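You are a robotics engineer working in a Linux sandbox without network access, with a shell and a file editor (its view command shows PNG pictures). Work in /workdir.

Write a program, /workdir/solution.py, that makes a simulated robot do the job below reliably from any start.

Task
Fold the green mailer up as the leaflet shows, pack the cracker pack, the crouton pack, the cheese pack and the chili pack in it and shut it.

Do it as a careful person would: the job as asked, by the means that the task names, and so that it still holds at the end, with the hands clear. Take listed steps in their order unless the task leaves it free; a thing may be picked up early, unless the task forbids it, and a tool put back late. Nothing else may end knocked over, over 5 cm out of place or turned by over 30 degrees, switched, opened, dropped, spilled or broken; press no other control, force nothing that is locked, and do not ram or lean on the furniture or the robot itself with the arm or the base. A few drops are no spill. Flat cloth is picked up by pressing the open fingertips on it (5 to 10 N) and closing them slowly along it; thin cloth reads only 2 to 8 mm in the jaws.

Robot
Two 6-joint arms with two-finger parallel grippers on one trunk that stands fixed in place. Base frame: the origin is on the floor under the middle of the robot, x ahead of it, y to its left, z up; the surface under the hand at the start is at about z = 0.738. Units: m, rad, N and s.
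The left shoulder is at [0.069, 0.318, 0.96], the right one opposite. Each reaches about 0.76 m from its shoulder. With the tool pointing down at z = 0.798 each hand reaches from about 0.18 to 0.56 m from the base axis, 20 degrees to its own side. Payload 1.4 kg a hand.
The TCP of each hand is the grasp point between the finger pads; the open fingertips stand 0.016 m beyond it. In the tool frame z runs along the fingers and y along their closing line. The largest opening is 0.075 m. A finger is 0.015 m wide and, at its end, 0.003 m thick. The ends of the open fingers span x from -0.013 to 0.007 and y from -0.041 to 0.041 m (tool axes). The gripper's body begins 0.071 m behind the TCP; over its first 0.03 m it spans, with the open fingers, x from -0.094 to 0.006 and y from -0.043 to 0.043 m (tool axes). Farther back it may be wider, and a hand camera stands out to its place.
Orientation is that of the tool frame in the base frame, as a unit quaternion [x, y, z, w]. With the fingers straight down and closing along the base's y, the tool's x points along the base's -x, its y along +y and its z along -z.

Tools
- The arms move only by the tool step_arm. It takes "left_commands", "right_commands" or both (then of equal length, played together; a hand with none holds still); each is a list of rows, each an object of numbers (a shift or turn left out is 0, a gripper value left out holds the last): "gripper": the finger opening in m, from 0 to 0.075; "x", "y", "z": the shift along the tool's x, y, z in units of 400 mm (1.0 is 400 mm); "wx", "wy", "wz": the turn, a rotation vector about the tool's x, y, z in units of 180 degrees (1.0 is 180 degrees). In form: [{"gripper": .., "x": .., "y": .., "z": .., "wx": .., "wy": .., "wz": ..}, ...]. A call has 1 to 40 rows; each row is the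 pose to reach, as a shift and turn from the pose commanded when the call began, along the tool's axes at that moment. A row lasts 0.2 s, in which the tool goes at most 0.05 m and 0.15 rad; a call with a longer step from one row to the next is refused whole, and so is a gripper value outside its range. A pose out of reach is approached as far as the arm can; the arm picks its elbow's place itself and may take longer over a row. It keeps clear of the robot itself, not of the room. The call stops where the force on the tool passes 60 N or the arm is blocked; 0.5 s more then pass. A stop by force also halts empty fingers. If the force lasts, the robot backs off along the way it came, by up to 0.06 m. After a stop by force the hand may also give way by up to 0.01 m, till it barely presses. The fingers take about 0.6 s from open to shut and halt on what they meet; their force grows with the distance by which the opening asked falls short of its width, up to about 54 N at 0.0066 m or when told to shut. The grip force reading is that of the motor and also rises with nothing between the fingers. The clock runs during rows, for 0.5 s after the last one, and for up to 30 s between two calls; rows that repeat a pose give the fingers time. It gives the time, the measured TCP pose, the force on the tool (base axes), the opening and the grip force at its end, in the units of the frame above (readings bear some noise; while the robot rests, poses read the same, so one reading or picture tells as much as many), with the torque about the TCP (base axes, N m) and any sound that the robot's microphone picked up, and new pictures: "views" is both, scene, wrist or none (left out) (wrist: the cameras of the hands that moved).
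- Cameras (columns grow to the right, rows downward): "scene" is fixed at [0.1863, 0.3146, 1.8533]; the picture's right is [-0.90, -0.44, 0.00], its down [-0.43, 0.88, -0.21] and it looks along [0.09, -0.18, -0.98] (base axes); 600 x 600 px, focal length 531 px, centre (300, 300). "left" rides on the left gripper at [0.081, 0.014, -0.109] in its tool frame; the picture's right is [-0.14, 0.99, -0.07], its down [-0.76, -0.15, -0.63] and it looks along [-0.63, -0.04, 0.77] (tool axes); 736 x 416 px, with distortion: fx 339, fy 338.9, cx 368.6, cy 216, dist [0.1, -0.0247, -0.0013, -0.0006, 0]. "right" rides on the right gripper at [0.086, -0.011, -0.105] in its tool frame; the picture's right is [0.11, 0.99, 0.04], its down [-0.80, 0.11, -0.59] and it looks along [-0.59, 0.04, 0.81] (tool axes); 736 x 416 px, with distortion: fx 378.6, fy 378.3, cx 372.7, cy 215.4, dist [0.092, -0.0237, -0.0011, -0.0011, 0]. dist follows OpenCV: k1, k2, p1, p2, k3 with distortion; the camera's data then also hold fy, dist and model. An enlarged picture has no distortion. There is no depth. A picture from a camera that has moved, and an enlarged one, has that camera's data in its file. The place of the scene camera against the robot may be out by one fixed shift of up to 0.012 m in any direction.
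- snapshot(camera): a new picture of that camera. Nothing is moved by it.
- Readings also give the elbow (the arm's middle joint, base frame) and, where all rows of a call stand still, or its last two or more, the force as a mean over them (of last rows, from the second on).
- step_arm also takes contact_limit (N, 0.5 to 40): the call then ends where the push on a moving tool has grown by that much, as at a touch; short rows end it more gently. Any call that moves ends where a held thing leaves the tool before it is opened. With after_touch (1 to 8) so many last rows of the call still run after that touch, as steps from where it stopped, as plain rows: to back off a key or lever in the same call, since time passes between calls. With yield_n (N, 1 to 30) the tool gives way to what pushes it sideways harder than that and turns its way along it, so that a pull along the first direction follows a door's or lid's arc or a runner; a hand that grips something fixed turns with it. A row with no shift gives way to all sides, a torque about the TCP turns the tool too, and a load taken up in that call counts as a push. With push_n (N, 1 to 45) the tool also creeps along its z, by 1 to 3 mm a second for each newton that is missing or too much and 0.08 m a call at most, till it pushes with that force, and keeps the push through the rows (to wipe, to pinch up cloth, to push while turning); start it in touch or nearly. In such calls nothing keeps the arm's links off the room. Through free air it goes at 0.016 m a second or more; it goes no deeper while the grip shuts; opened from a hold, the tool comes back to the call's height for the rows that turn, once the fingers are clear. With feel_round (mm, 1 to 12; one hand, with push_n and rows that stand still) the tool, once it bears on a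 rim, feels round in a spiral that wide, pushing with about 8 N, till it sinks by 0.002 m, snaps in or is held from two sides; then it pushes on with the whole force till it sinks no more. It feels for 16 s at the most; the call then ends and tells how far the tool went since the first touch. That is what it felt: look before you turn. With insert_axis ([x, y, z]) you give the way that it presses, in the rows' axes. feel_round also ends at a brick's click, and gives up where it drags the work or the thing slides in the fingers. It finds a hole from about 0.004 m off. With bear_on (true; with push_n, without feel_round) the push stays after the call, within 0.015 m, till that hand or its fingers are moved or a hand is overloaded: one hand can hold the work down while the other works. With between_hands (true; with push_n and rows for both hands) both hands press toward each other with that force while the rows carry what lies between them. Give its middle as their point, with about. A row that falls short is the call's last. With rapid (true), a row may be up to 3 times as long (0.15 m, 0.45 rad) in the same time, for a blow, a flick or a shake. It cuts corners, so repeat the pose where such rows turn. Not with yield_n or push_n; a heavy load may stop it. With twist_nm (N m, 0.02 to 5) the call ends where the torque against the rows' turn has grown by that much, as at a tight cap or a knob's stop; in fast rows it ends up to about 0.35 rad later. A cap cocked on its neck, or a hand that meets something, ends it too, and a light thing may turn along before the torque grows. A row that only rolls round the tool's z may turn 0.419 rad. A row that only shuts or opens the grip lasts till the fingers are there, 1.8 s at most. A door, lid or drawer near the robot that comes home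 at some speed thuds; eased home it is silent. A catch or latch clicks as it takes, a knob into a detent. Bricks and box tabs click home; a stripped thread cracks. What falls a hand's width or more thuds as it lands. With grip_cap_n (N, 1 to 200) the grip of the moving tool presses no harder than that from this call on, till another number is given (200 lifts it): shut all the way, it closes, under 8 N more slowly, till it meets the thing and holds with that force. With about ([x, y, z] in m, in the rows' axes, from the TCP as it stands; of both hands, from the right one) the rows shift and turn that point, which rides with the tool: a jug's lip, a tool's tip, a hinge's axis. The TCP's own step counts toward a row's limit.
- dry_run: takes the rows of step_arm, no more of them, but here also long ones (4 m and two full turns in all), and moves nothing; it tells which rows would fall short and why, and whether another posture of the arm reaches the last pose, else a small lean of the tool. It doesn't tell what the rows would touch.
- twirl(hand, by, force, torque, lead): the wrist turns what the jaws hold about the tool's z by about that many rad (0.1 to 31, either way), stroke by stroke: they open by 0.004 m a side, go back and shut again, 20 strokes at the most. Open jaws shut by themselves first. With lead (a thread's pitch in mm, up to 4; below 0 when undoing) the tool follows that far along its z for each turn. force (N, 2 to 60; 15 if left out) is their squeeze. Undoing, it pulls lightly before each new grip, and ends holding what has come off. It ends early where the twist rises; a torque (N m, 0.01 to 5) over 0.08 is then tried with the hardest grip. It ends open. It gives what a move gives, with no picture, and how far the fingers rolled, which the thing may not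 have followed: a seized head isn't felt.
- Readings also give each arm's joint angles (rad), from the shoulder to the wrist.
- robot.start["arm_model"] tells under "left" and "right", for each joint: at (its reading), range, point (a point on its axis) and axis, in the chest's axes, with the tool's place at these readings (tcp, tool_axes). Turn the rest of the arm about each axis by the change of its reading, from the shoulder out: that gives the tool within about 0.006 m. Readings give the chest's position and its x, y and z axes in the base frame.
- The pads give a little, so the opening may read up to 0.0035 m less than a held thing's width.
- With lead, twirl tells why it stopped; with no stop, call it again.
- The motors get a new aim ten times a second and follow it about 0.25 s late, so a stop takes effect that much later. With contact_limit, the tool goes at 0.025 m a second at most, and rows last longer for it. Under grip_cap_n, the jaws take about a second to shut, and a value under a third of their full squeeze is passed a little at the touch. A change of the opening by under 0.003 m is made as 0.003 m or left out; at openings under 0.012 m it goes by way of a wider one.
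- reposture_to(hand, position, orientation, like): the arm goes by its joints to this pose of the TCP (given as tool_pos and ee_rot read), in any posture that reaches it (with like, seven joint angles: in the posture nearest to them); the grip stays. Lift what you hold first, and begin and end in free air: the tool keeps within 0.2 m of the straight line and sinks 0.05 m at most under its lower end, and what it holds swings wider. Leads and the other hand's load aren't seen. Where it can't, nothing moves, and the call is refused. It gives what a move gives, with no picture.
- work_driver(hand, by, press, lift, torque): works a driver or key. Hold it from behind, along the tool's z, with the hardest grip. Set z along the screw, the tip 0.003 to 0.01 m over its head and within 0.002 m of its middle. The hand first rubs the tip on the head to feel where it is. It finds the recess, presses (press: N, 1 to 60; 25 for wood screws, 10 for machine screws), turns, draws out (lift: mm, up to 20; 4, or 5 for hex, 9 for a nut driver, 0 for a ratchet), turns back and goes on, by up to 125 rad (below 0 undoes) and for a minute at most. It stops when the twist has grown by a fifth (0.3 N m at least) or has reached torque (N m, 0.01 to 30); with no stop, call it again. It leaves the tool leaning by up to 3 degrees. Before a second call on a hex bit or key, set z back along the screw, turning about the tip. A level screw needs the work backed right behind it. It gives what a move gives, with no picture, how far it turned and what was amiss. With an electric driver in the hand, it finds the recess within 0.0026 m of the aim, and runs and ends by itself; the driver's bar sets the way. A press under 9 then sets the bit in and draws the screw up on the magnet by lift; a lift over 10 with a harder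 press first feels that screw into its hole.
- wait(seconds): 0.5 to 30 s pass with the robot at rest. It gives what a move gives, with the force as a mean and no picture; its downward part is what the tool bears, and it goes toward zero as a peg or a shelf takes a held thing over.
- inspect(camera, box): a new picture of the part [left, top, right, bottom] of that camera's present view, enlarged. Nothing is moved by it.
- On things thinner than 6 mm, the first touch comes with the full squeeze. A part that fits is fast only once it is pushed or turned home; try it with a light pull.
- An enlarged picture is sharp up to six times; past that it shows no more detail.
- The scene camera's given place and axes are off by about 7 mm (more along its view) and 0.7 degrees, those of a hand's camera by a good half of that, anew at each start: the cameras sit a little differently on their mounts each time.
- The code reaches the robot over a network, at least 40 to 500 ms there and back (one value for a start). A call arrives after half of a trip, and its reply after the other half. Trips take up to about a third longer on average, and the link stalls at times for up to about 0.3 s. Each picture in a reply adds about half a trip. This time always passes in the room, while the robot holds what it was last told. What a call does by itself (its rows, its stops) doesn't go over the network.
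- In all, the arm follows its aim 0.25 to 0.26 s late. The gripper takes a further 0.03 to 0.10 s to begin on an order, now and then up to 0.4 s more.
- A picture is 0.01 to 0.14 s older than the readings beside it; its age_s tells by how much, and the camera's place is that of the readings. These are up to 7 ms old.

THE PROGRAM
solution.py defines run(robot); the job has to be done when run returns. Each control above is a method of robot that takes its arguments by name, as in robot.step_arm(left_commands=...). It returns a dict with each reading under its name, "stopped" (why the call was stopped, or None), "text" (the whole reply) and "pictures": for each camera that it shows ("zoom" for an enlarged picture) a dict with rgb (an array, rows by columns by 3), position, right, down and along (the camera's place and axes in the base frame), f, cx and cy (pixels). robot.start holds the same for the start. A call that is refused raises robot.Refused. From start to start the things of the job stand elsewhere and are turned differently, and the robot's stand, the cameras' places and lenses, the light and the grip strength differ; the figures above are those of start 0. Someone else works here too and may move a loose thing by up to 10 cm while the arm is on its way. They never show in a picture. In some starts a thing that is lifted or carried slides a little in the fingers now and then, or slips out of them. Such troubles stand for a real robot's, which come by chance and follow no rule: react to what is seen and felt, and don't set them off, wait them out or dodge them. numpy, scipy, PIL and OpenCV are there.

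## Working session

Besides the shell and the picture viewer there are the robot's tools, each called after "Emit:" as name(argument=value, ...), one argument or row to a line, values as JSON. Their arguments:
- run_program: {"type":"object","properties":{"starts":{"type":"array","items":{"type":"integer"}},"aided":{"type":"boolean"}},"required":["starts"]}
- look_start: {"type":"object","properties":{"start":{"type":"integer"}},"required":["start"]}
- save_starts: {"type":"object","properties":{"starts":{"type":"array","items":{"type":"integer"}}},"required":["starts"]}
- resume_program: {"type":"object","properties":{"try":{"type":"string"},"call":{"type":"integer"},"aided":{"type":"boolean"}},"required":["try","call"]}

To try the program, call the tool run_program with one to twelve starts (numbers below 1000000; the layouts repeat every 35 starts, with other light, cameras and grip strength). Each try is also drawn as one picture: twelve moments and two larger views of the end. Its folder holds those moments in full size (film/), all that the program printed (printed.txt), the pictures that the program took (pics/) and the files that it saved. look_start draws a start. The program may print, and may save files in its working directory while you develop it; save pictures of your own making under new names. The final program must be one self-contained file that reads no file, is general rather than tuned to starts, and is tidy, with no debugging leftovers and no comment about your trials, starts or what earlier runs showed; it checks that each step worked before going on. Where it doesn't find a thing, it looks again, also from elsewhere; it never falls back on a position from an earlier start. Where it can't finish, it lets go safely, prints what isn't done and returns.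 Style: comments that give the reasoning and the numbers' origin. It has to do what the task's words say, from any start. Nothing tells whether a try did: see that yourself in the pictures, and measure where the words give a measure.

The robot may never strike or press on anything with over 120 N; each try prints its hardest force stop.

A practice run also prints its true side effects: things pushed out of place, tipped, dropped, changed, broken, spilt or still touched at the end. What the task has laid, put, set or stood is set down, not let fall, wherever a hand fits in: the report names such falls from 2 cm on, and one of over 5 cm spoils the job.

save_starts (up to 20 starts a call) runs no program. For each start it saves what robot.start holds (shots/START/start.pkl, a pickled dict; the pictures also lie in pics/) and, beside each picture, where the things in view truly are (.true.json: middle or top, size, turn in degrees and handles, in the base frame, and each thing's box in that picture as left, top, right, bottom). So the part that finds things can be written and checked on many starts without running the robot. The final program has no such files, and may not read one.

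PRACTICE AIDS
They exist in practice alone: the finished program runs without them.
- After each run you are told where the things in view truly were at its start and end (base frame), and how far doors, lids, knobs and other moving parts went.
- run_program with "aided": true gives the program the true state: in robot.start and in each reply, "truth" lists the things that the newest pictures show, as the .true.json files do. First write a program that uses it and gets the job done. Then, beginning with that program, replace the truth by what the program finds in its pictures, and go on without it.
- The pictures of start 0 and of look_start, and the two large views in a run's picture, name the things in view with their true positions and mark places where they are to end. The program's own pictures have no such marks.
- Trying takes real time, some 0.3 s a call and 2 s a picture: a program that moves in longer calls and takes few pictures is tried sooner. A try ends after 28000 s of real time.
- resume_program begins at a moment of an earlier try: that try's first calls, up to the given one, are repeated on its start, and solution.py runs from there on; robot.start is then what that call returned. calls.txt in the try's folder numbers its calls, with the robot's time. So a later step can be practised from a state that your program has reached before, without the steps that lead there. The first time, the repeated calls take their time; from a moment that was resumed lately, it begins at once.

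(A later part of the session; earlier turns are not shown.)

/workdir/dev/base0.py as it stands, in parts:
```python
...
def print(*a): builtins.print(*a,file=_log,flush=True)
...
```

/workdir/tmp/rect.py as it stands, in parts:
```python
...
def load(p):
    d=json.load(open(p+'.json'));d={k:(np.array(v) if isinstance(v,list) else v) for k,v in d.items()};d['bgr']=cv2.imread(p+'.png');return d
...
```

View /workdir/tmp/r.png

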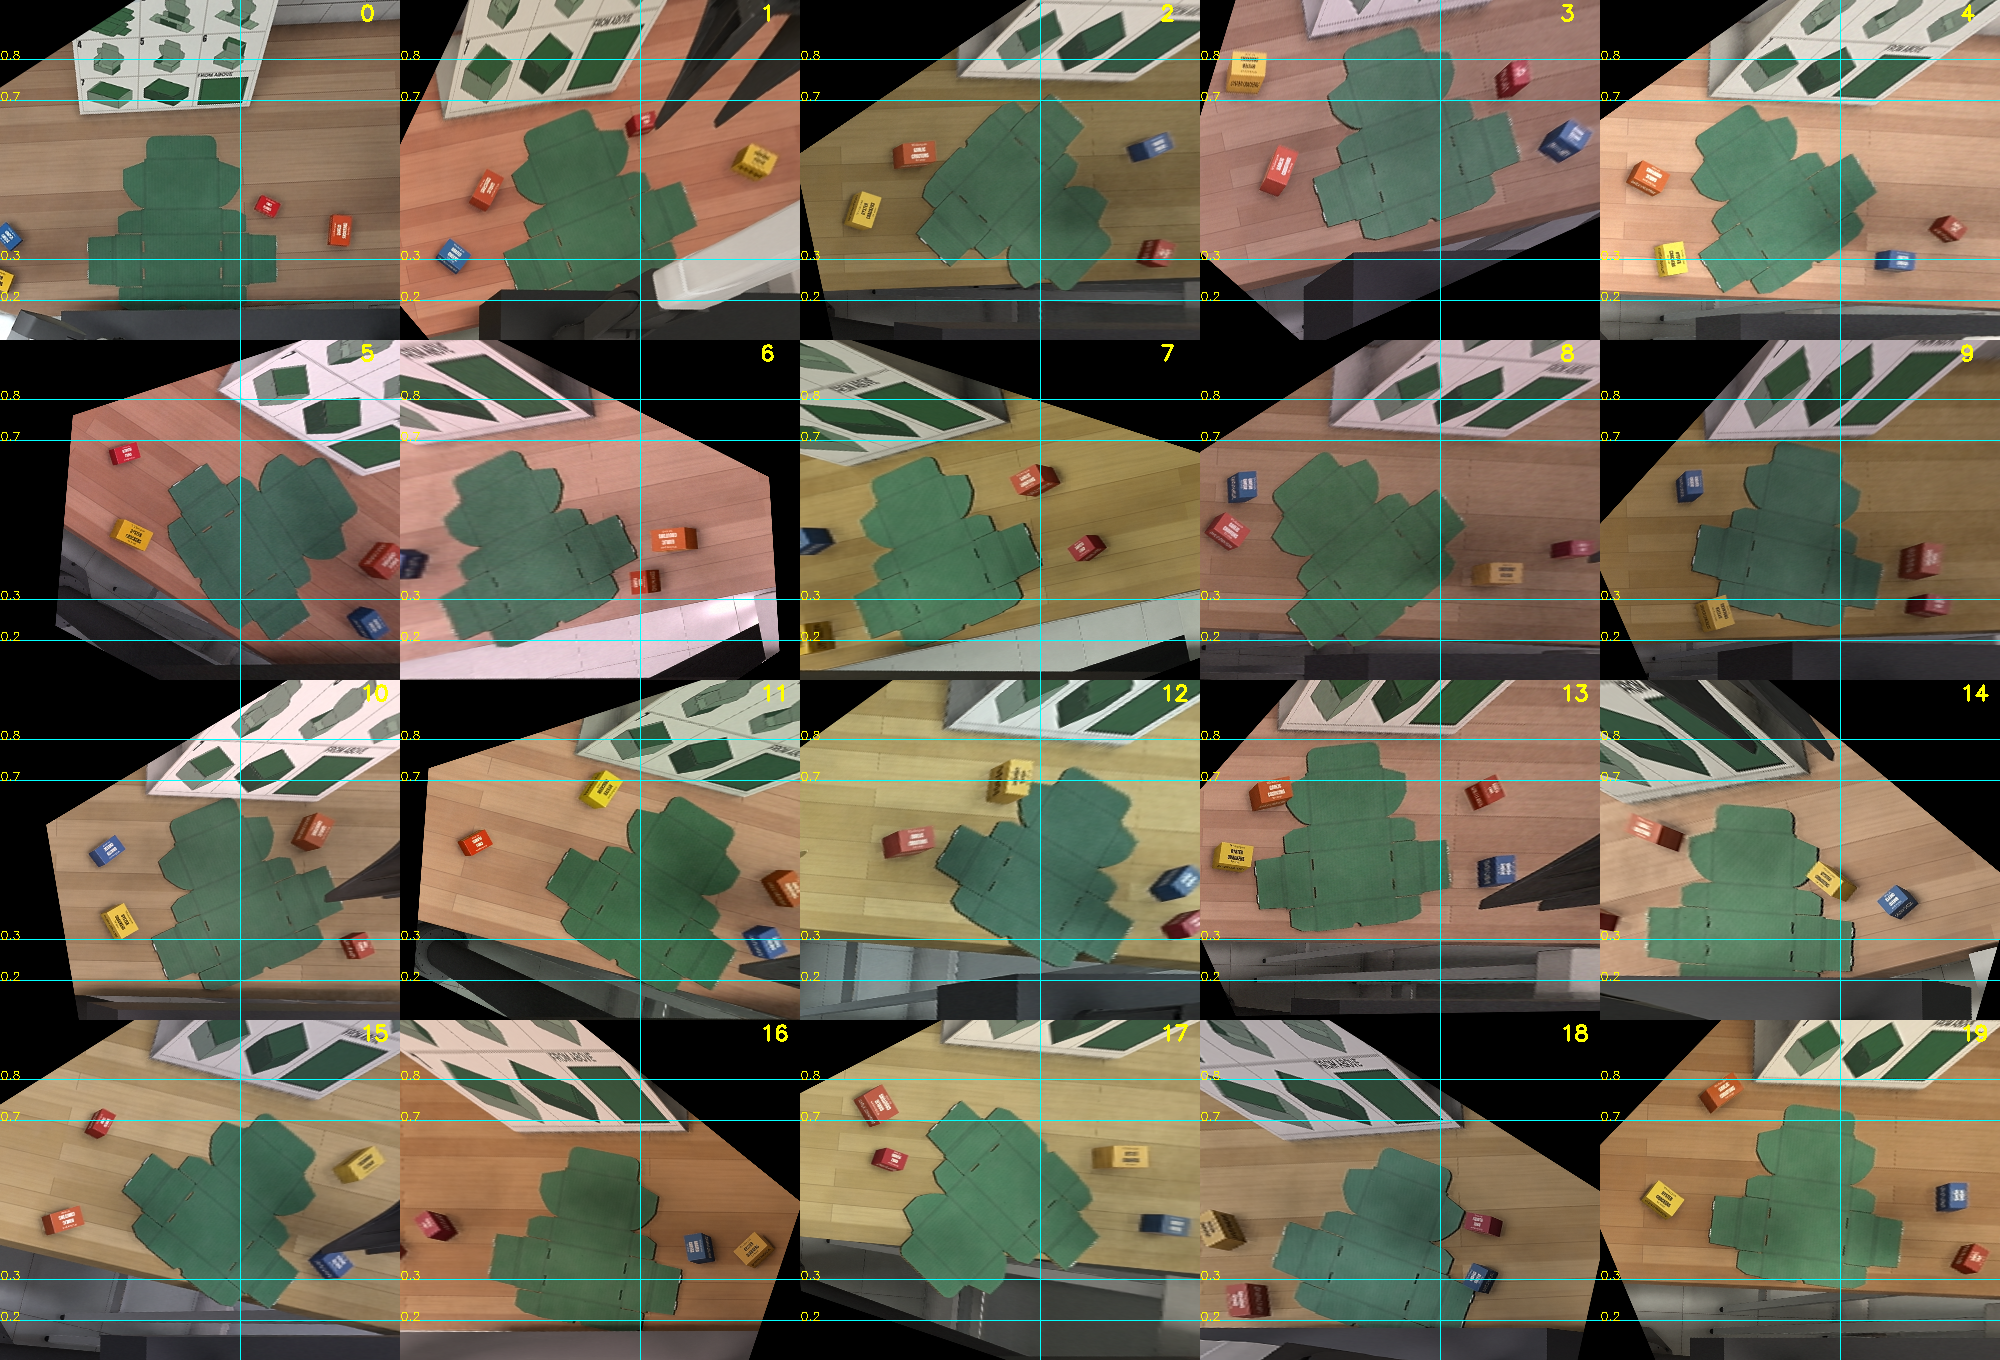

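```bash
cd /workdir; ls -la; ls dev tmp runs shots
```

```text
total 52
drwxr-xr-x  8 agent agent 4096 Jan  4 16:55 .
drwxr-xr-x 22 root  root  4096 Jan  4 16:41 ..
drwxr-xr-x  2 agent agent 4096 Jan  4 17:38 dev
drwxr-xr-x  2 agent agent 4096 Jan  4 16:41 pics
drwxr-xr-x 15 agent agent 4096 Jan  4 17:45 runs
drwxr-xr-x 22 agent agent 4096 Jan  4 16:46 shots
-rw-r--r--  1 agent agent 9198 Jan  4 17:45 solution.py
drwxr-xr-x  3 agent agent 4096 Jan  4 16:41 start0
drwxr-xr-x  2 agent agent 4096 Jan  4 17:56 tmp
dev:
base0.py
e1.py
e2.py
e3.py
e4.py
e5.py
e6.py
geom.py
kin0.py
mont.py

runs:
002_start0
003_start3
004_start3
005_start19
006_start19
007_start19
008_start19
009_start19
010_start19
011_start19
012_start19
013_start19
014_start19

shots:
0
1
10
11
12
13
14
15
16
17
18
19
2
3
4
5
6
7
8
9

tmp:
fit.py
g.py
geo.py
m.png
m0.png
m12.png
m6.png
pnp.py
r.png
rect.py
rect2.py
z.png
```

```bash
cd /workdir; cat dev/base0.py; echo ------; cat dev/kin0.py; echo ------; cat dev/geom.py; echo -----; cat dev/e6.py; echo ----; cat dev/mont.py
```

```text
import numpy as np, cv2, pickle, json
from scipy.spatial.transform import Rotation as Rot
np.set_printoptions(precision=4,suppress=True,linewidth=160)
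def rv(v): return Rot.from_rotvec(v).as_matrix()
def Rz(d): return rv([0,0,np.radians(d)])
def Ry(d): return rv([0,np.radians(d),0])
def Rx(d): return rv([np.radians(d),0,0])
DOWN=np.diag([-1.,1,-1])
class Bot:
    def __init__(s,robot):
        s.r=robot; s.last=robot.start; s.cmd={}; s.T={}
        s.take(robot.start)
        for h in('left','right'): s.sync(h)
    def take(s,r):
        if 'left_tool_pos' in r: s.last=r
        t=r.get('truth')
        if t:
            if isinstance(t,dict): t=t.get('things',t)
            for x in t: s.T[x['name']]=x
            s.fresh=[x['name'] for x in t]
        return r
    def pose(s,h): return np.array(s.last[h+'_tool_pos']),Rot.from_quat(s.last[h+'_ee_rot']).as_matrix()
    def sync(s,h): s.cmd[h]=s.pose(h)
    def go(s,step=0.03,astep=0.14,views=None,**kw):
        paths={h:kw.pop(h) for h in('left','right') if h in kw}
        n=max(len(p) for p in paths.values())
        cur={h:s.cmd[h] for h in paths}; seq={h:[] for h in paths}
        for i in range(n):
            k=1
            for h,p in paths.items():
                w=p[min(i,len(p)-1)]
                k=max(k,int(np.ceil(max(np.linalg.norm(w[0]-cur[h][0])/step,Rot.from_matrix(cur[h][1].T@w[1]).magnitude()/astep))))
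            for h,p in paths.items():
                w=p[min(i,len(p)-1)]; d=Rot.from_matrix(cur[h][1].T@w[1]).as_rotvec()
                for j in range(1,k+1): seq[h].append((cur[h][0]+(np.array(w[0])-cur[h][0])*j/k,cur[h][1]@rv(d*j/k),w[2] if len(w)>2 else None))
                cur[h]=(np.array(w[0],float),w[1])
        N=len(next(iter(seq.values())))
        for a in range(0,N,40):
            args=dict(kw)
            for h in seq:
                p0,R0=s.cmd[h]; rows=[]
                for p,R,g in seq[h][a:a+40]:
                    d=R0.T@(p-p0)/.4; w=Rot.from_matrix(R0.T@R).as_rotvec()/np.pi
                    row=dict(zip(('x','y','z','wx','wy','wz'),map(float,np.r_[d,w])))
                    if g is not None: row['gripper']=float(g)
                    rows.append(row)
                args[h+'_commands']=rows; s.cmd[h]=(p,R)
            if views and a+40>=N: args['views']=views
            r=s.take(s.r.step_arm(**args))
            for l in r['text'].split('\n'):
                if l.strip() and not l.startswith(('t:','left_','right_','chest','left joints','right joints')): print('   >',l[:110])
            if r['stopped']:
                pass
                for h in seq: s.sync(h)
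                break
        return r
    def show(s,h,tag=''):
        p,R=s.pose(h); c,C=s.cmd[h]
        print(tag,h[0],'p',p,'err',np.round((p-c)*1000,1),'rot',np.round(np.degrees(Rot.from_matrix(R@C.T).as_rotvec()),1),'F',s.last[h+'_ft_force'],'w',s.last[h+'_width'])
    def rep(s,h,p,R,**k):
        r=s.take(s.r.reposture_to(hand=h,position=[float(x) for x in p],orientation=[float(x) for x in Rot.from_matrix(R).as_quat()],**k)); s.cmd[h]=(np.array(p,float),R); return r
    def zoom(s,P,size):
        c=s.r.start['pictures'].get('scene') if not hasattr(s,'cam') else s.cam
        if c is None: c=s.r.snapshot(camera='scene')['pictures']['scene']
        s.cam=c
        q=np.array(P)-c['position'];z=q@c['along'];u=c['f']*(q@c['right'])/z+c['cx'];v=c['f']*(q@c['down'])/z+c['cy'];h=min(size*c['f']/z/2,299)
        u=np.clip(u,h,600-h);v=np.clip(v,h,600-h)
        return s.take(s.r.inspect(camera='scene',box=[int(u-h),int(v-h),int(u+h),int(v+h)]))
    def ang(s,tag=''):
        m=s.T['green mailer']
        print(tag,m['centre'],m['yaw'],m['tilt'],' '.join(''.join(w[0] for w in n.split()[2:])+'=%g'%s.T[n]['now'] for n in sorted(s.fresh) if 'now' in s.T[n] and abs(s.T[n]['now'])>0.4))
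_log=open('log.txt','w')
import builtins
def print(*a): builtins.print(*a,file=_log,flush=True)
def boxframe(b):
    m=b.T['green mailer']; return np.array([m['centre'][0],m['centre'][1],m['foot_top_z'][0]]),Rz(m['yaw'])
def touch(b,h,p,R,lim=5,depth=.04):
    b.go(**{h:[(p-[0,0,depth],R)]},step=.002,contact_limit=lim); b.show(h,'touch')
    return b.pose(h)[0]
------
SIDE={'left':1,'right':-1}
L0,L1,L2,L3,BEND=.02,.264,.2523,.074,.2402
WT=np.array([.044,0,.1662])
LO=np.array([-2.5,-1.536,.035,-1.536,-1.536,-2.059]);HI=np.array([2.5,2.059,3.054,1.536,1.536,2.059])
def fk(h,q,full=False):
    A=rv([0,0,q[0]]);p=np.array([.06,.3*SIDE[h],.96]);P=[p];ax=[A[:,2]]
    p=p+A@[L0,0,0]
    for L,a in((L1,q[1]),(L2,q[1]+q[2]-BEND),(L3,q[1]+q[2]+q[3])):
        P.append(p);ax.append(A[:,1]);p=p+A@[L*np.sin(a),0,L*np.cos(a)]
    R=A@rv([0,a,0]);P.append(p);ax.append(R[:,0]);R=R@rv([q[4],0,0]);P.append(p);ax.append(R[:,2]);R=R@rv([0,0,q[5]])
    t=p+R@WT
    return (t,R,np.array(ax),np.array(P)) if full else (t,R)
def ik(h,p,R):
    w=p-R@WT-[.06,.3*SIDE[h],.96];az=np.arctan2(w[1],w[0]);M=rv([0,0,-az])@R
    lat=-np.arcsin(np.clip(M[1,2],-1,1));ph=np.arctan2(M[0,2],M[2,2])%(2*np.pi);roll=np.arctan2(M[1,0],M[1,1])
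    r=np.hypot(w[0],w[1])-L0-L3*np.sin(ph);z=w[2]-L3*np.cos(ph)
    c=(r*r+z*z-L1*L1-L2*L2)/(2*L1*L2);e=np.arccos(np.clip(c,-1,1))
    q2=np.arctan2(r,z)-np.arctan2(L2*np.sin(e),L1+L2*np.cos(e));q3=e+BEND
    return np.array([az,q2,q3 if c<1 else -c,ph-q2-q3,lat,roll])
def jac(h,q,pt=(0,0,0)):
    t,R,ax,P=fk(h,q,True);return np.cross(ax,t+R@pt-P).T,ax.T
K=np.array([78,75,75,10.5,10.5,10.5])
def withF(h,p,R,F=(0,0,0),g=0,pt=(0,0,.016)):
    q=ik(h,p-R@pt,R); q=q+jac(h,q,pt)[0].T@F/K
    if (q<LO).any() or (q>HI).any(): print('LIMIT',h,q)
    return (*fk(h,q),g)
------
import numpy as np, cv2
from scipy.spatial.transform import Rotation as Rot
from scipy.optimize import least_squares
HALF=[(0,309.6),(65,309.6),(74,307.9),(81.5,302.7),(86.2,295),(87.7,287.5),(87.7,254),(92.6,252),(93,246),(146,226.5),(146,182),(138.5,168.5),(130,156),(120,144),(109.3,135.5),(102,131.8),(94.4,130.2),(93.7,128.8),(99,127.8),(102,125.2),(134,123),(159.4,109),(159.6,71.7),(155,66),(165.6,65.3),(168.3,61.2),(233.8,58),(233.8,-58),(168.3,-61.2),(165.6,-65.3),(155,-66),(159.6,-71.7),(159.4,-109),(134,-123),(102,-125.2),(99,-126.4),(11,-126.4),(9.5,-121),(5.5,-117),(0,-115.4)]
OUT=np.array(HALF+[(-x,y) for x,y in HALF[-2:0:-1]])/1000
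def sample(poly,step=.004):
    P=[];N=[]
    for a,b in zip(poly,np.roll(poly,-1,0)):
        L=np.linalg.norm(b-a)
        if L<.006: continue
        n=int(L/step); d=(b-a)/L
        for t in (np.arange(n)+.5)/n: P.append(a+t*(b-a));N.append([-d[1],d[0]])
    return np.array(P),np.array(N)
def project(c,Pc):
    x=Pc[...,0]/Pc[...,2];y=Pc[...,1]/Pc[...,2]
    if 'dist' in c:
        k1,k2,p1,p2,k3=c['dist'];r=np.minimum(x*x+y*y,2.5);s=1+k1*r+k2*r*r
        x,y=x*s+2*p1*x*y+p2*(r+2*x*x),y*s+p1*(r+2*y*y)+2*p2*x*y
    return np.stack([c['f']*x+c['cx'],c.get('fy',c['f'])*y+c['cy']],-1)
def camR(c): return np.stack([c['right'],c['down'],c['along']],1)
def rv(v): return Rot.from_rotvec(v).as_matrix()
-----
def run(robot):
    b=Bot(robot); o,B=boxframe(b)
    W=lambda x,y,z:o+B@np.array([x,y,z])/1000
    Rr=B@Ry(45)@Rz(90)@DOWN
    b.go(right=[(W(20,40,100),Rr,0),(W(20,40,35),Rr,0),withF('right',W(10,40,3),Rr,(0,0,-3)),withF('right',W(10,40,3),Rr,(0,0,-16))],left=[(W(-60,-140,100),DOWN,0)]); b.show('right')
    Rl=B@DOWN;XX=10
    def L(y,z,F=(0,0,0)): return withF('left',W(XX,y,z),Rl,B@F)
    now=lambda:b.T['green mailer front wall']['now']
    def lift(tgt,f,log=True):
        a0=np.radians(now()); y0=-64-63*np.cos(a0); z0=max(0,63*np.sin(a0)-8)
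        b.go(left=[L(y0-12,60),L(y0-12,z0+8)])
        if z0==0:
            b.go(left=[L(y0-12,z0,(0,0,-3))]*2+[L(y0-3,z0,(0,f,-3))]*3,step=.005); b.show('left','at edge'); out=[]
            for a in np.radians([3,6,10,15,20,30,40,50,60,70,80,90]):
                if a>np.radians(tgt)+1e-6: break
                b.go(left=[L(-67-63*np.cos(a),63*np.sin(a),(0,f*np.cos(a)+2*np.sin(a),-f*np.sin(a)+2*np.cos(a)))],step=.004); out.append((now(),*(B.T@b.last['left_ft_force']).round(1)[1:].tolist()))
                if a>.2 and now()<2: break
            print(out)
        else:
            path=[L(y0-12,z0)]+[L(-67-63*np.cos(a),max(z0,63*np.sin(min(a,1.0))-8),(0,2,0)) for a in np.linspace(a0,np.radians(min(tgt,70)),8)] if a0<1.2 else [L(-100,80),L(-100,45)]
            if tgt>70: path+=[L(-64-45*np.cos(a)-4*np.sin(a),45*np.sin(a)-4*np.cos(a),(0,3*np.sin(a),3*np.cos(a))) for a in np.radians(np.linspace(75,tgt,6))]
            b.go(left=path,step=.006)
        b.show('left','at%d'%tgt); b.ang(); top=now()
        p,R=b.pose('left')
        b.go(left=[(p+B@[0,-.01,.01],R),(p+B@[0,-.04,.02],R),L(-150,max(60,(p-o)[2]*1000))],step=.01); a=now(); b.take(robot.wait(seconds=5)); print('   top',top,'released',a,'5s',now())
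        return top

    for k in range(3):
        if lift(60,8)>40: break
    b.go(right=[withF('right',W(10,40,3),Rr),withF('right',W(20,40,30),Rr),withF('right',W(85,20,30),Rr),withF('right',W(85,20,3),Rr,(0,0,-3)),withF('right',W(85,20,3),Rr,(0,0,-16))])
    XX=-25
    def face(a,r=48,f=3): a=np.radians(a); return L(-64-r*np.cos(a)-4*np.sin(a),r*np.sin(a)-3*np.cos(a),(0,f*np.sin(a),f*np.cos(a)))
    def rel(tag):
        top=now(); b.go(left=[L(-80,70),L(-140,60)],step=.01); print(tag,'top',top,'rest',now())
    for w in(1,30):
        b.go(left=[L(-140,12),L(-110,25),face(75),face(95)],step=.006); b.take(robot.wait(seconds=w)); rel('hold %d'%w)
    out=[]
    b.go(left=[L(-130,35)])
    for y in(-115,-105,-95,-85,-75,-65,-55,-65,-75,-85,-95,-105,-115):
        b.go(left=[L(y,35)]*6); e=B.T@(b.pose('left')[0]-b.cmd['left'][0])*1000; out.append((now(),round(e[1],1),round((B.T@b.last['left_ft_force'])[1],1)))
    print(np.array(out).T)
    b.go(left=[face(75),face(95),face(115),face(125)],step=.006)
    def down(a,f=7): a=np.radians(a); return L(-64-48*np.cos(a)-4*np.sin(a),48*np.sin(a)-3*np.cos(a),(0,1,-f))
    b.go(left=[down(128)])
    for a in(135,145,155,165,180):
        o,B=boxframe(b); Rl=B@DOWN
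        if a>135: b.go(left=[L(-100,48),face(90),face(110),face(125)],step=.006)
        b.go(left=[down(x) for x in np.linspace(130,a,4)],step=.004); b.ang(); b.show('left'); rel('over %d'%a); b.ang()
    b.take(robot.wait(seconds=30)); b.ang('   30s')
    for a in(70,50,30):
        o,B=boxframe(b); Rl=B@DOWN; t=np.radians(a)
        b.go(left=[L(-100,80),L(-15,80),L(-15,45),L(-55,45),L(-60-48*np.cos(t),48*np.sin(t),(0,-3*np.sin(t),-3*np.cos(t)))],step=.01); top=now()
        b.go(left=[L(-50,55),L(-30,80)],step=.01); print('reverse',top,'rest',now())
    b.zoom(W(0,-60,30),.3); b.ang()
----
import sys,glob,cv2,numpy as np
# usage: mont.py run pattern cols size [slice]
run=sorted(glob.glob('runs/*'))[-1] if sys.argv[1]=='-' else glob.glob('runs/'+sys.argv[1]+'*')[0]
f=sorted(glob.glob(run+'/'+sys.argv[2]));cols=int(sys.argv[3]);s=int(sys.argv[4])
if len(sys.argv)>5: f=eval('f['+sys.argv[5]+']') if ':' in sys.argv[5] else [f[int(i)] for i in sys.argv[5].split(',')]
ims=[]
for x in f:
    im=cv2.imread(x);im=cv2.resize(im,(s,int(s*im.shape[0]/im.shape[1])),interpolation=cv2.INTER_AREA)
    cv2.putText(im,x.split('/')[-1][:-4],(3,14),0,.5,(0,0,0),3);cv2.putText(im,x.split('/')[-1][:-4],(3,14),0,.5,(0,255,255),1);ims.append(im)
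H=max(i.shape[0] for i in ims);ims=[np.pad(i,((0,H-i.shape[0]),(0,0),(0,0))) for i in ims]
while len(ims)%cols: ims.append(0*ims[0])
cv2.imwrite('tmp/z.png',np.vstack([np.hstack(ims[i:i+cols]) for i in range(0,len(ims),cols)]));print(run,len(f))
```

View /workdir/start0/pics/000_scene.png

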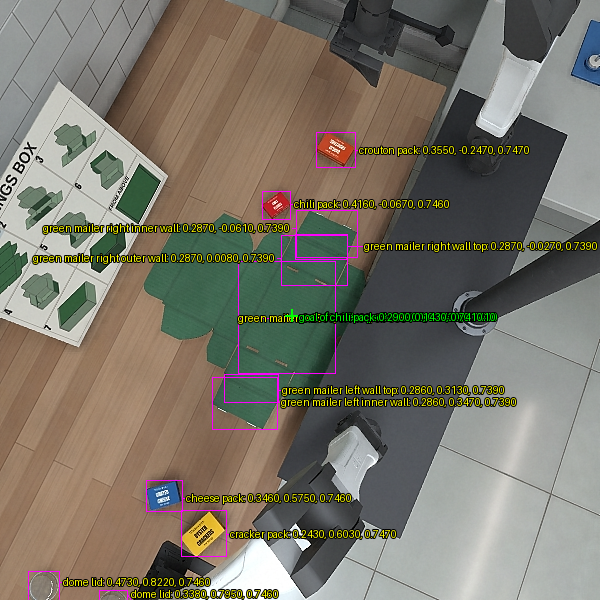

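```bash
cd /workdir; cat tmp/pnp.py; echo -----; cat tmp/fit.py; echo ----; python3 - <<'E'
import json
t=json.load(open('shots/0/pics/000_scene.true.json')) if __import__('os').path.exists('shots/0/pics/000_scene.true.json') else None
import glob;print(glob.glob('shots/0/pics/*'))
print(json.dumps(t)[:3500])
E
```

```text
import sys,pickle;sys.path.insert(0,'dev')
from geom import *
from scipy.ndimage import map_coordinates
np.set_printoptions(precision=1,suppress=True,linewidth=200)
D=pickle.load(open(sys.argv[1]+'/cal.pkl','rb'));m=D['T']['green mailer']
T=D['T'];d=np.array(T['green mailer right inner wall']['handles'][0])-T['green mailer left inner wall']['handles'][0];yaw=np.arctan2(d[1],d[0])
B=rv([0,0,yaw]);o=np.array(m['centre'])
P,N=sample(OUT);P=np.c_[P,0*P[:,0]]@B.T+o;N=np.c_[N,0*N[:,0]]@B.T
res=[];ims=[]
for h,(p,R),q,c in D['log']:
    im=cv2.GaussianBlur(c['rgb'].astype(np.float32),(0,0),.8)
    g=(im[...,1]-im[...,0])/(im.sum(-1)+20); v=im.sum(-1)
    C=camR(c);t=c['position'].copy()
    for rad in(45,35,25,15,8,5,4):
        Q=P.copy();Q[:,2]+=.0015
        Pc=(Q-t)@C;uv=project(c,Pc);n=project(c,(Q+N*.001-t)@C)-uv
        tt=project(c,(Q+np.cross(N,[0,0,1])*.001-t)@C)-uv;nn=np.c_[tt[:,1],-tt[:,0]];nn*=np.sign((nn*n).sum(1))[:,None];n=nn/np.linalg.norm(nn,axis=1)[:,None]
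        s=np.arange(-rad-3,rad+4);S=uv[:,None]+s[None,:,None]*n[:,None]-.5
        G=map_coordinates(g,[S[...,1],S[...,0]],order=1,cval=np.nan)
        e=(G[:,2:-4]-G[:,4:-2]);ok=(G[:,:-6]>.04)&(G[:,6:]<-.04);e=np.where(ok,e,0);e=np.nan_to_num(e)
        k=e.argmax(1);good=(e.max(1)>.03)&(Pc[:,2]>.05)&(np.abs(Pc[:,0]/Pc[:,2])<1.3)
        w=np.maximum(e-.5*e.max(1,keepdims=True),0)*(np.abs(np.arange(e.shape[1])-k[:,None])<3);off=(w*s[3:-3]).sum(1)/(w.sum(1)+1e-9)
        tg=(uv+off[:,None]*n)[good]
        f=lambda x:np.r_[((project(c,(Q[good]-t-x[:3])@(rv(x[3:])@C))-tg)*n[good]).sum(1),x[:3]*rad*5,x[3:]*rad]
        r=least_squares(f,np.zeros(6),loss='cauchy',f_scale=rad/6);t=t+r.x[:3];C=rv(r.x[3:])@C
    E=C@camR(c).T;pt=t+E@(p-c['position'])
    print(h[0],good.sum(),'%.2f'%np.median(abs(r.fun)),'dtcp',(pt-p)*1000,'rot',np.degrees(Rot.from_matrix(E).as_rotvec()),'rot_tool',np.degrees(R.T@Rot.from_matrix(E).as_rotvec()),'q',np.degrees(q).round()) if len(res)%22<8 else 0
    res.append((h,p,R,q,c['position'],camR(c),t,C,np.median(abs(r.fun)),good.sum()))
    x=c['rgb'][...,::-1].copy()
    for u in project(c,(Q-t)@C)[good]: cv2.circle(x,tuple(u.astype(int)),1,(0,255,255),-1)
    ims.append(x)
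pickle.dump(res,open(sys.argv[1]+'/pnp.pkl','wb'))
cv2.imwrite('tmp/r.png',np.vstack([np.hstack(ims[0:2]),np.hstack(ims[22:24])]))
-----
import sys,pickle;sys.path.insert(0,'dev')
from geom import *
np.set_printoptions(precision=2,suppress=True,linewidth=200)
D=pickle.load(open(sys.argv[1]+'/cal.pkl','rb'));res=pickle.load(open(sys.argv[1]+'/pnp.pkl','rb'))
J=[0,1,3,4,5,6]
for h in('left','right'):
    M=D['start']['arm_model'][h];ch=np.array(D['start']['chest position'])
    at=np.array(M['at'])[J];ax=np.array(M['axis'])[J];pt=np.array(M['point'])[J]+ch;tcp=M['tcp']+ch;TA=np.array(M['tool_axes']).T
    def fk(q):
        R=np.eye(3);t=np.zeros(3);A=[];P=[]
        for i in range(6):
            A.append(R@ax[i]);P.append(R@pt[i]+t)
            E=rv(ax[i]*(q[i]-at[i]));t=t+R@(pt[i]-E@pt[i]);R=R@E
        return R@tcp+t,R@TA,np.array(A),np.array(P)
    def grav(q):
        p,R,A,P=fk(q); ms=[(1,1.47,(P[1]+P[2])/2),(2,.98,(P[2]+P[3])/2),(3,.47,(P[3]+P[4])/2),(4,.4,P[5]),(5,.7,p+R@[-.04,0,-.1])]
        return np.array([sum(m*np.cross(c-P[i],[0,0,-9.81])@A[i] for j,m,c in ms if j>=i) for i in range(6)])
    S=[r for r in res if r[0]==h and r[8]<.35 and r[9]>120]
    print(h,len(S),'fk vs reading',np.std([(fk(np.array(r[3])[J])[0]-r[1])*1000 for r in S],0))
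    G=[grav(np.array(r[3])[J]) for r in S]; print('grav range',np.min(G,0),np.max(G,0))
    def f(x,use,raw=False):
        x=x*use;o=[]
        for (h_,p,R,q,cp,cR,t,C,_,_),g in zip(S,G):
            q=np.array(q)[J];p0,R0,_,_=fk(q);p1,R1,_,_=fk(q+x[:6]+x[12:18]*g+x[24:30]*np.tanh(g/.1))
            E=R1@R0.T;pp=p+p1-p0;RR=E@R
            c=pp+RR@(R.T@(cp-p)+x[6:9]);CC=RR@rv(x[9:12])@R.T@cR
            c=rv(x[21:24])@(c-pt[0])+pt[0]+x[18:21];CC=rv(x[21:24])@CC
            l=cR.T@(p-cp)
            o.append(np.r_[(c+CC@l-t-C@l)*1000,np.degrees(Rot.from_matrix(CC@C.T).as_rotvec())*3])
        return np.array(o) if raw else np.r_[np.ravel(o),x*20]
    for name,idx in(('off+cam',range(12)),('+sag',range(18)),('+base',range(24)),('sag+lash',list(range(18))+list(range(24,30)))):
        use=np.zeros(30);use[list(idx)]=1
        r=least_squares(f,np.zeros(30),args=(use,));e=f(r.x,use,True)
        print(name,'rms',e.std(0)/[1,1,1,3,3,3],'\n   off',np.degrees(r.x[:6]),'cam',r.x[6:9]*1000,np.degrees(r.x[9:12]),'sag',np.degrees(r.x[12:18]),'\n   base',r.x[18:21]*1000,np.degrees(r.x[21:24]),'lash',np.degrees(r.x[24:]))
----
['shots/0/pics/000_scene.png', 'shots/0/pics/000_left.json', 'shots/0/pics/000_left.png', 'shots/0/pics/000_scene.json', 'shots/0/pics/000_scene.true.json', 'shots/0/pics/000_right.true.json', 'shots/0/pics/000_right.png', 'shots/0/pics/000_left.true.json', 'shots/0/pics/000_right.json']
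{"time_s": 0.0, "things": [{"name": "green mailer", "centre": [0.286, 0.143, 0.739], "size": [0.206, 0.128, 0.003], "yaw": -90.0, "tilt": 0, "foot_top_z": [0.738, 0.741], "box": [238, 261, 335, 373]}, {"name": "cracker pack", "centre": [0.243, 0.603, 0.747], "size": [0.073, 0.047, 0.018], "yaw": -112.0, "tilt": 0, "foot_top_z": [0.738, 0.755], "box": [181, 510, 226, 556]}, {"name": "green mailer inside", "top": [0.29, 0.143, 0.741], "size": [0.162, 0.101], "yaw": -90.0}, {"name": "crouton pack", "centre": [0.355, -0.247, 0.747], "size": [0.073, 0.047, 0.018], "yaw": -5.0, "tilt": 0, "foot_top_z": [0.738, 0.755], "box": [316, 132, 355, 167]}, {"name": "cheese pack", "centre": [0.346, 0.575, 0.746], "size": [0.059, 0.041, 0.017], "yaw": -138.0, "tilt": 0, "foot_top_z": [0.738, 0.755], "box": [146, 480, 182, 511]}, {"name": "chili pack", "centre": [0.416, -0.067, 0.746], "size": [0.052, 0.036, 0.017], "yaw": -116.0, "tilt": 0, "foot_top_z": [0.738, 0.755], "box": [262, 191, 290, 219]}, {"name": "dome lid", "centre": [0.338, 0.795, 0.746], "size": [0.056, 0.056, 0.017], "yaw": 132.0, "tilt": 0, "foot_top_z": [0.738, 0.755], "box": [99, 590, 127, 600]}, {"name": "wooden taster spoon", "centre": [0.215, 0.905, 0.785], "size": [0.02, 0.003, 0.077], "yaw": -88.0, "tilt": 1, "foot_top_z": [0.747, 0.823]}, {"name": "green mailer right inner wall", "centre": [0.287, -0.061, 0.739], "handles": [[0.287, -0.085, 0.739]], "moves": "turns", "axis": [-1.0, 0.0, 0.0], "pivot": [0.287, -0.03, 0.739], "now": 0.0, "shut_open": [90.0, 0.0], "box": [296, 210, 357, 257]}, {"name": "wooden taster spoon", "centre": [0.212, 0.953, 0.785], "size": [0.02, 0.003, 0.077], "yaw": -88.0, "tilt": 0, "foot_top_z": [0.747, 0.823]}, {"name": "green mailer left inner wall", "centre": [0.286, 0.347, 0.739], "handles":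 [[0.286, 0.37, 0.739]], "moves": "turns", "axis": [1.0, 0.0, 0.0], "pivot": [0.286, 0.316, 0.739], "now": 0.0, "shut_open": [90.0, 0.0], "box": [212, 377, 277, 429]}, {"name": "green mailer right wall top", "centre": [0.287, -0.027, 0.739], "moves": "turns", "axis": [-1.0, 0.0, 0.0], "pivot": [0.287, -0.023, 0.739], "now": 0.0, "shut_open": [90.0, 0.0], "box": [295, 234, 347, 259]}, {"name": "green mailer left wall top", "centre": [0.286, 0.313, 0.739], "moves": "turns", "axis": [1.0, 0.0, 0.0], "pivot": [0.286, 0.309, 0.739], "now": 0.0, "shut_open": [90.0, 0.0], "box": [224, 374, 278, 402]}, {"name": "spoon holder", "centre": [0.211, 0.977, 0.749], "size": [0.194, 0.058, 0.021], "yaw": -88.0, "tilt": 0, "foot_top_z": [0.738, 0.759]}, {"name": "dome lid", "centre": [0.473, 0.822, 0.746], "size": [0.056, 0.056, 0.017], "yaw": 85.0, "tilt": 0, "foot_top_z": [0.738, 0.755], "box": [28, 571, 59, 600]}, {"name": "green mailer right outer wall", "centre": [0.287, 0.008, 0.739], "moves": "turns", "axis": [-1.0, 0.0, 0.0], "pivot": [0.287, 0.04, 0.739], "now": 0.0, "shut_open": [90.0, 0.0], "box": [281, 235, 347, 285]}]}
```

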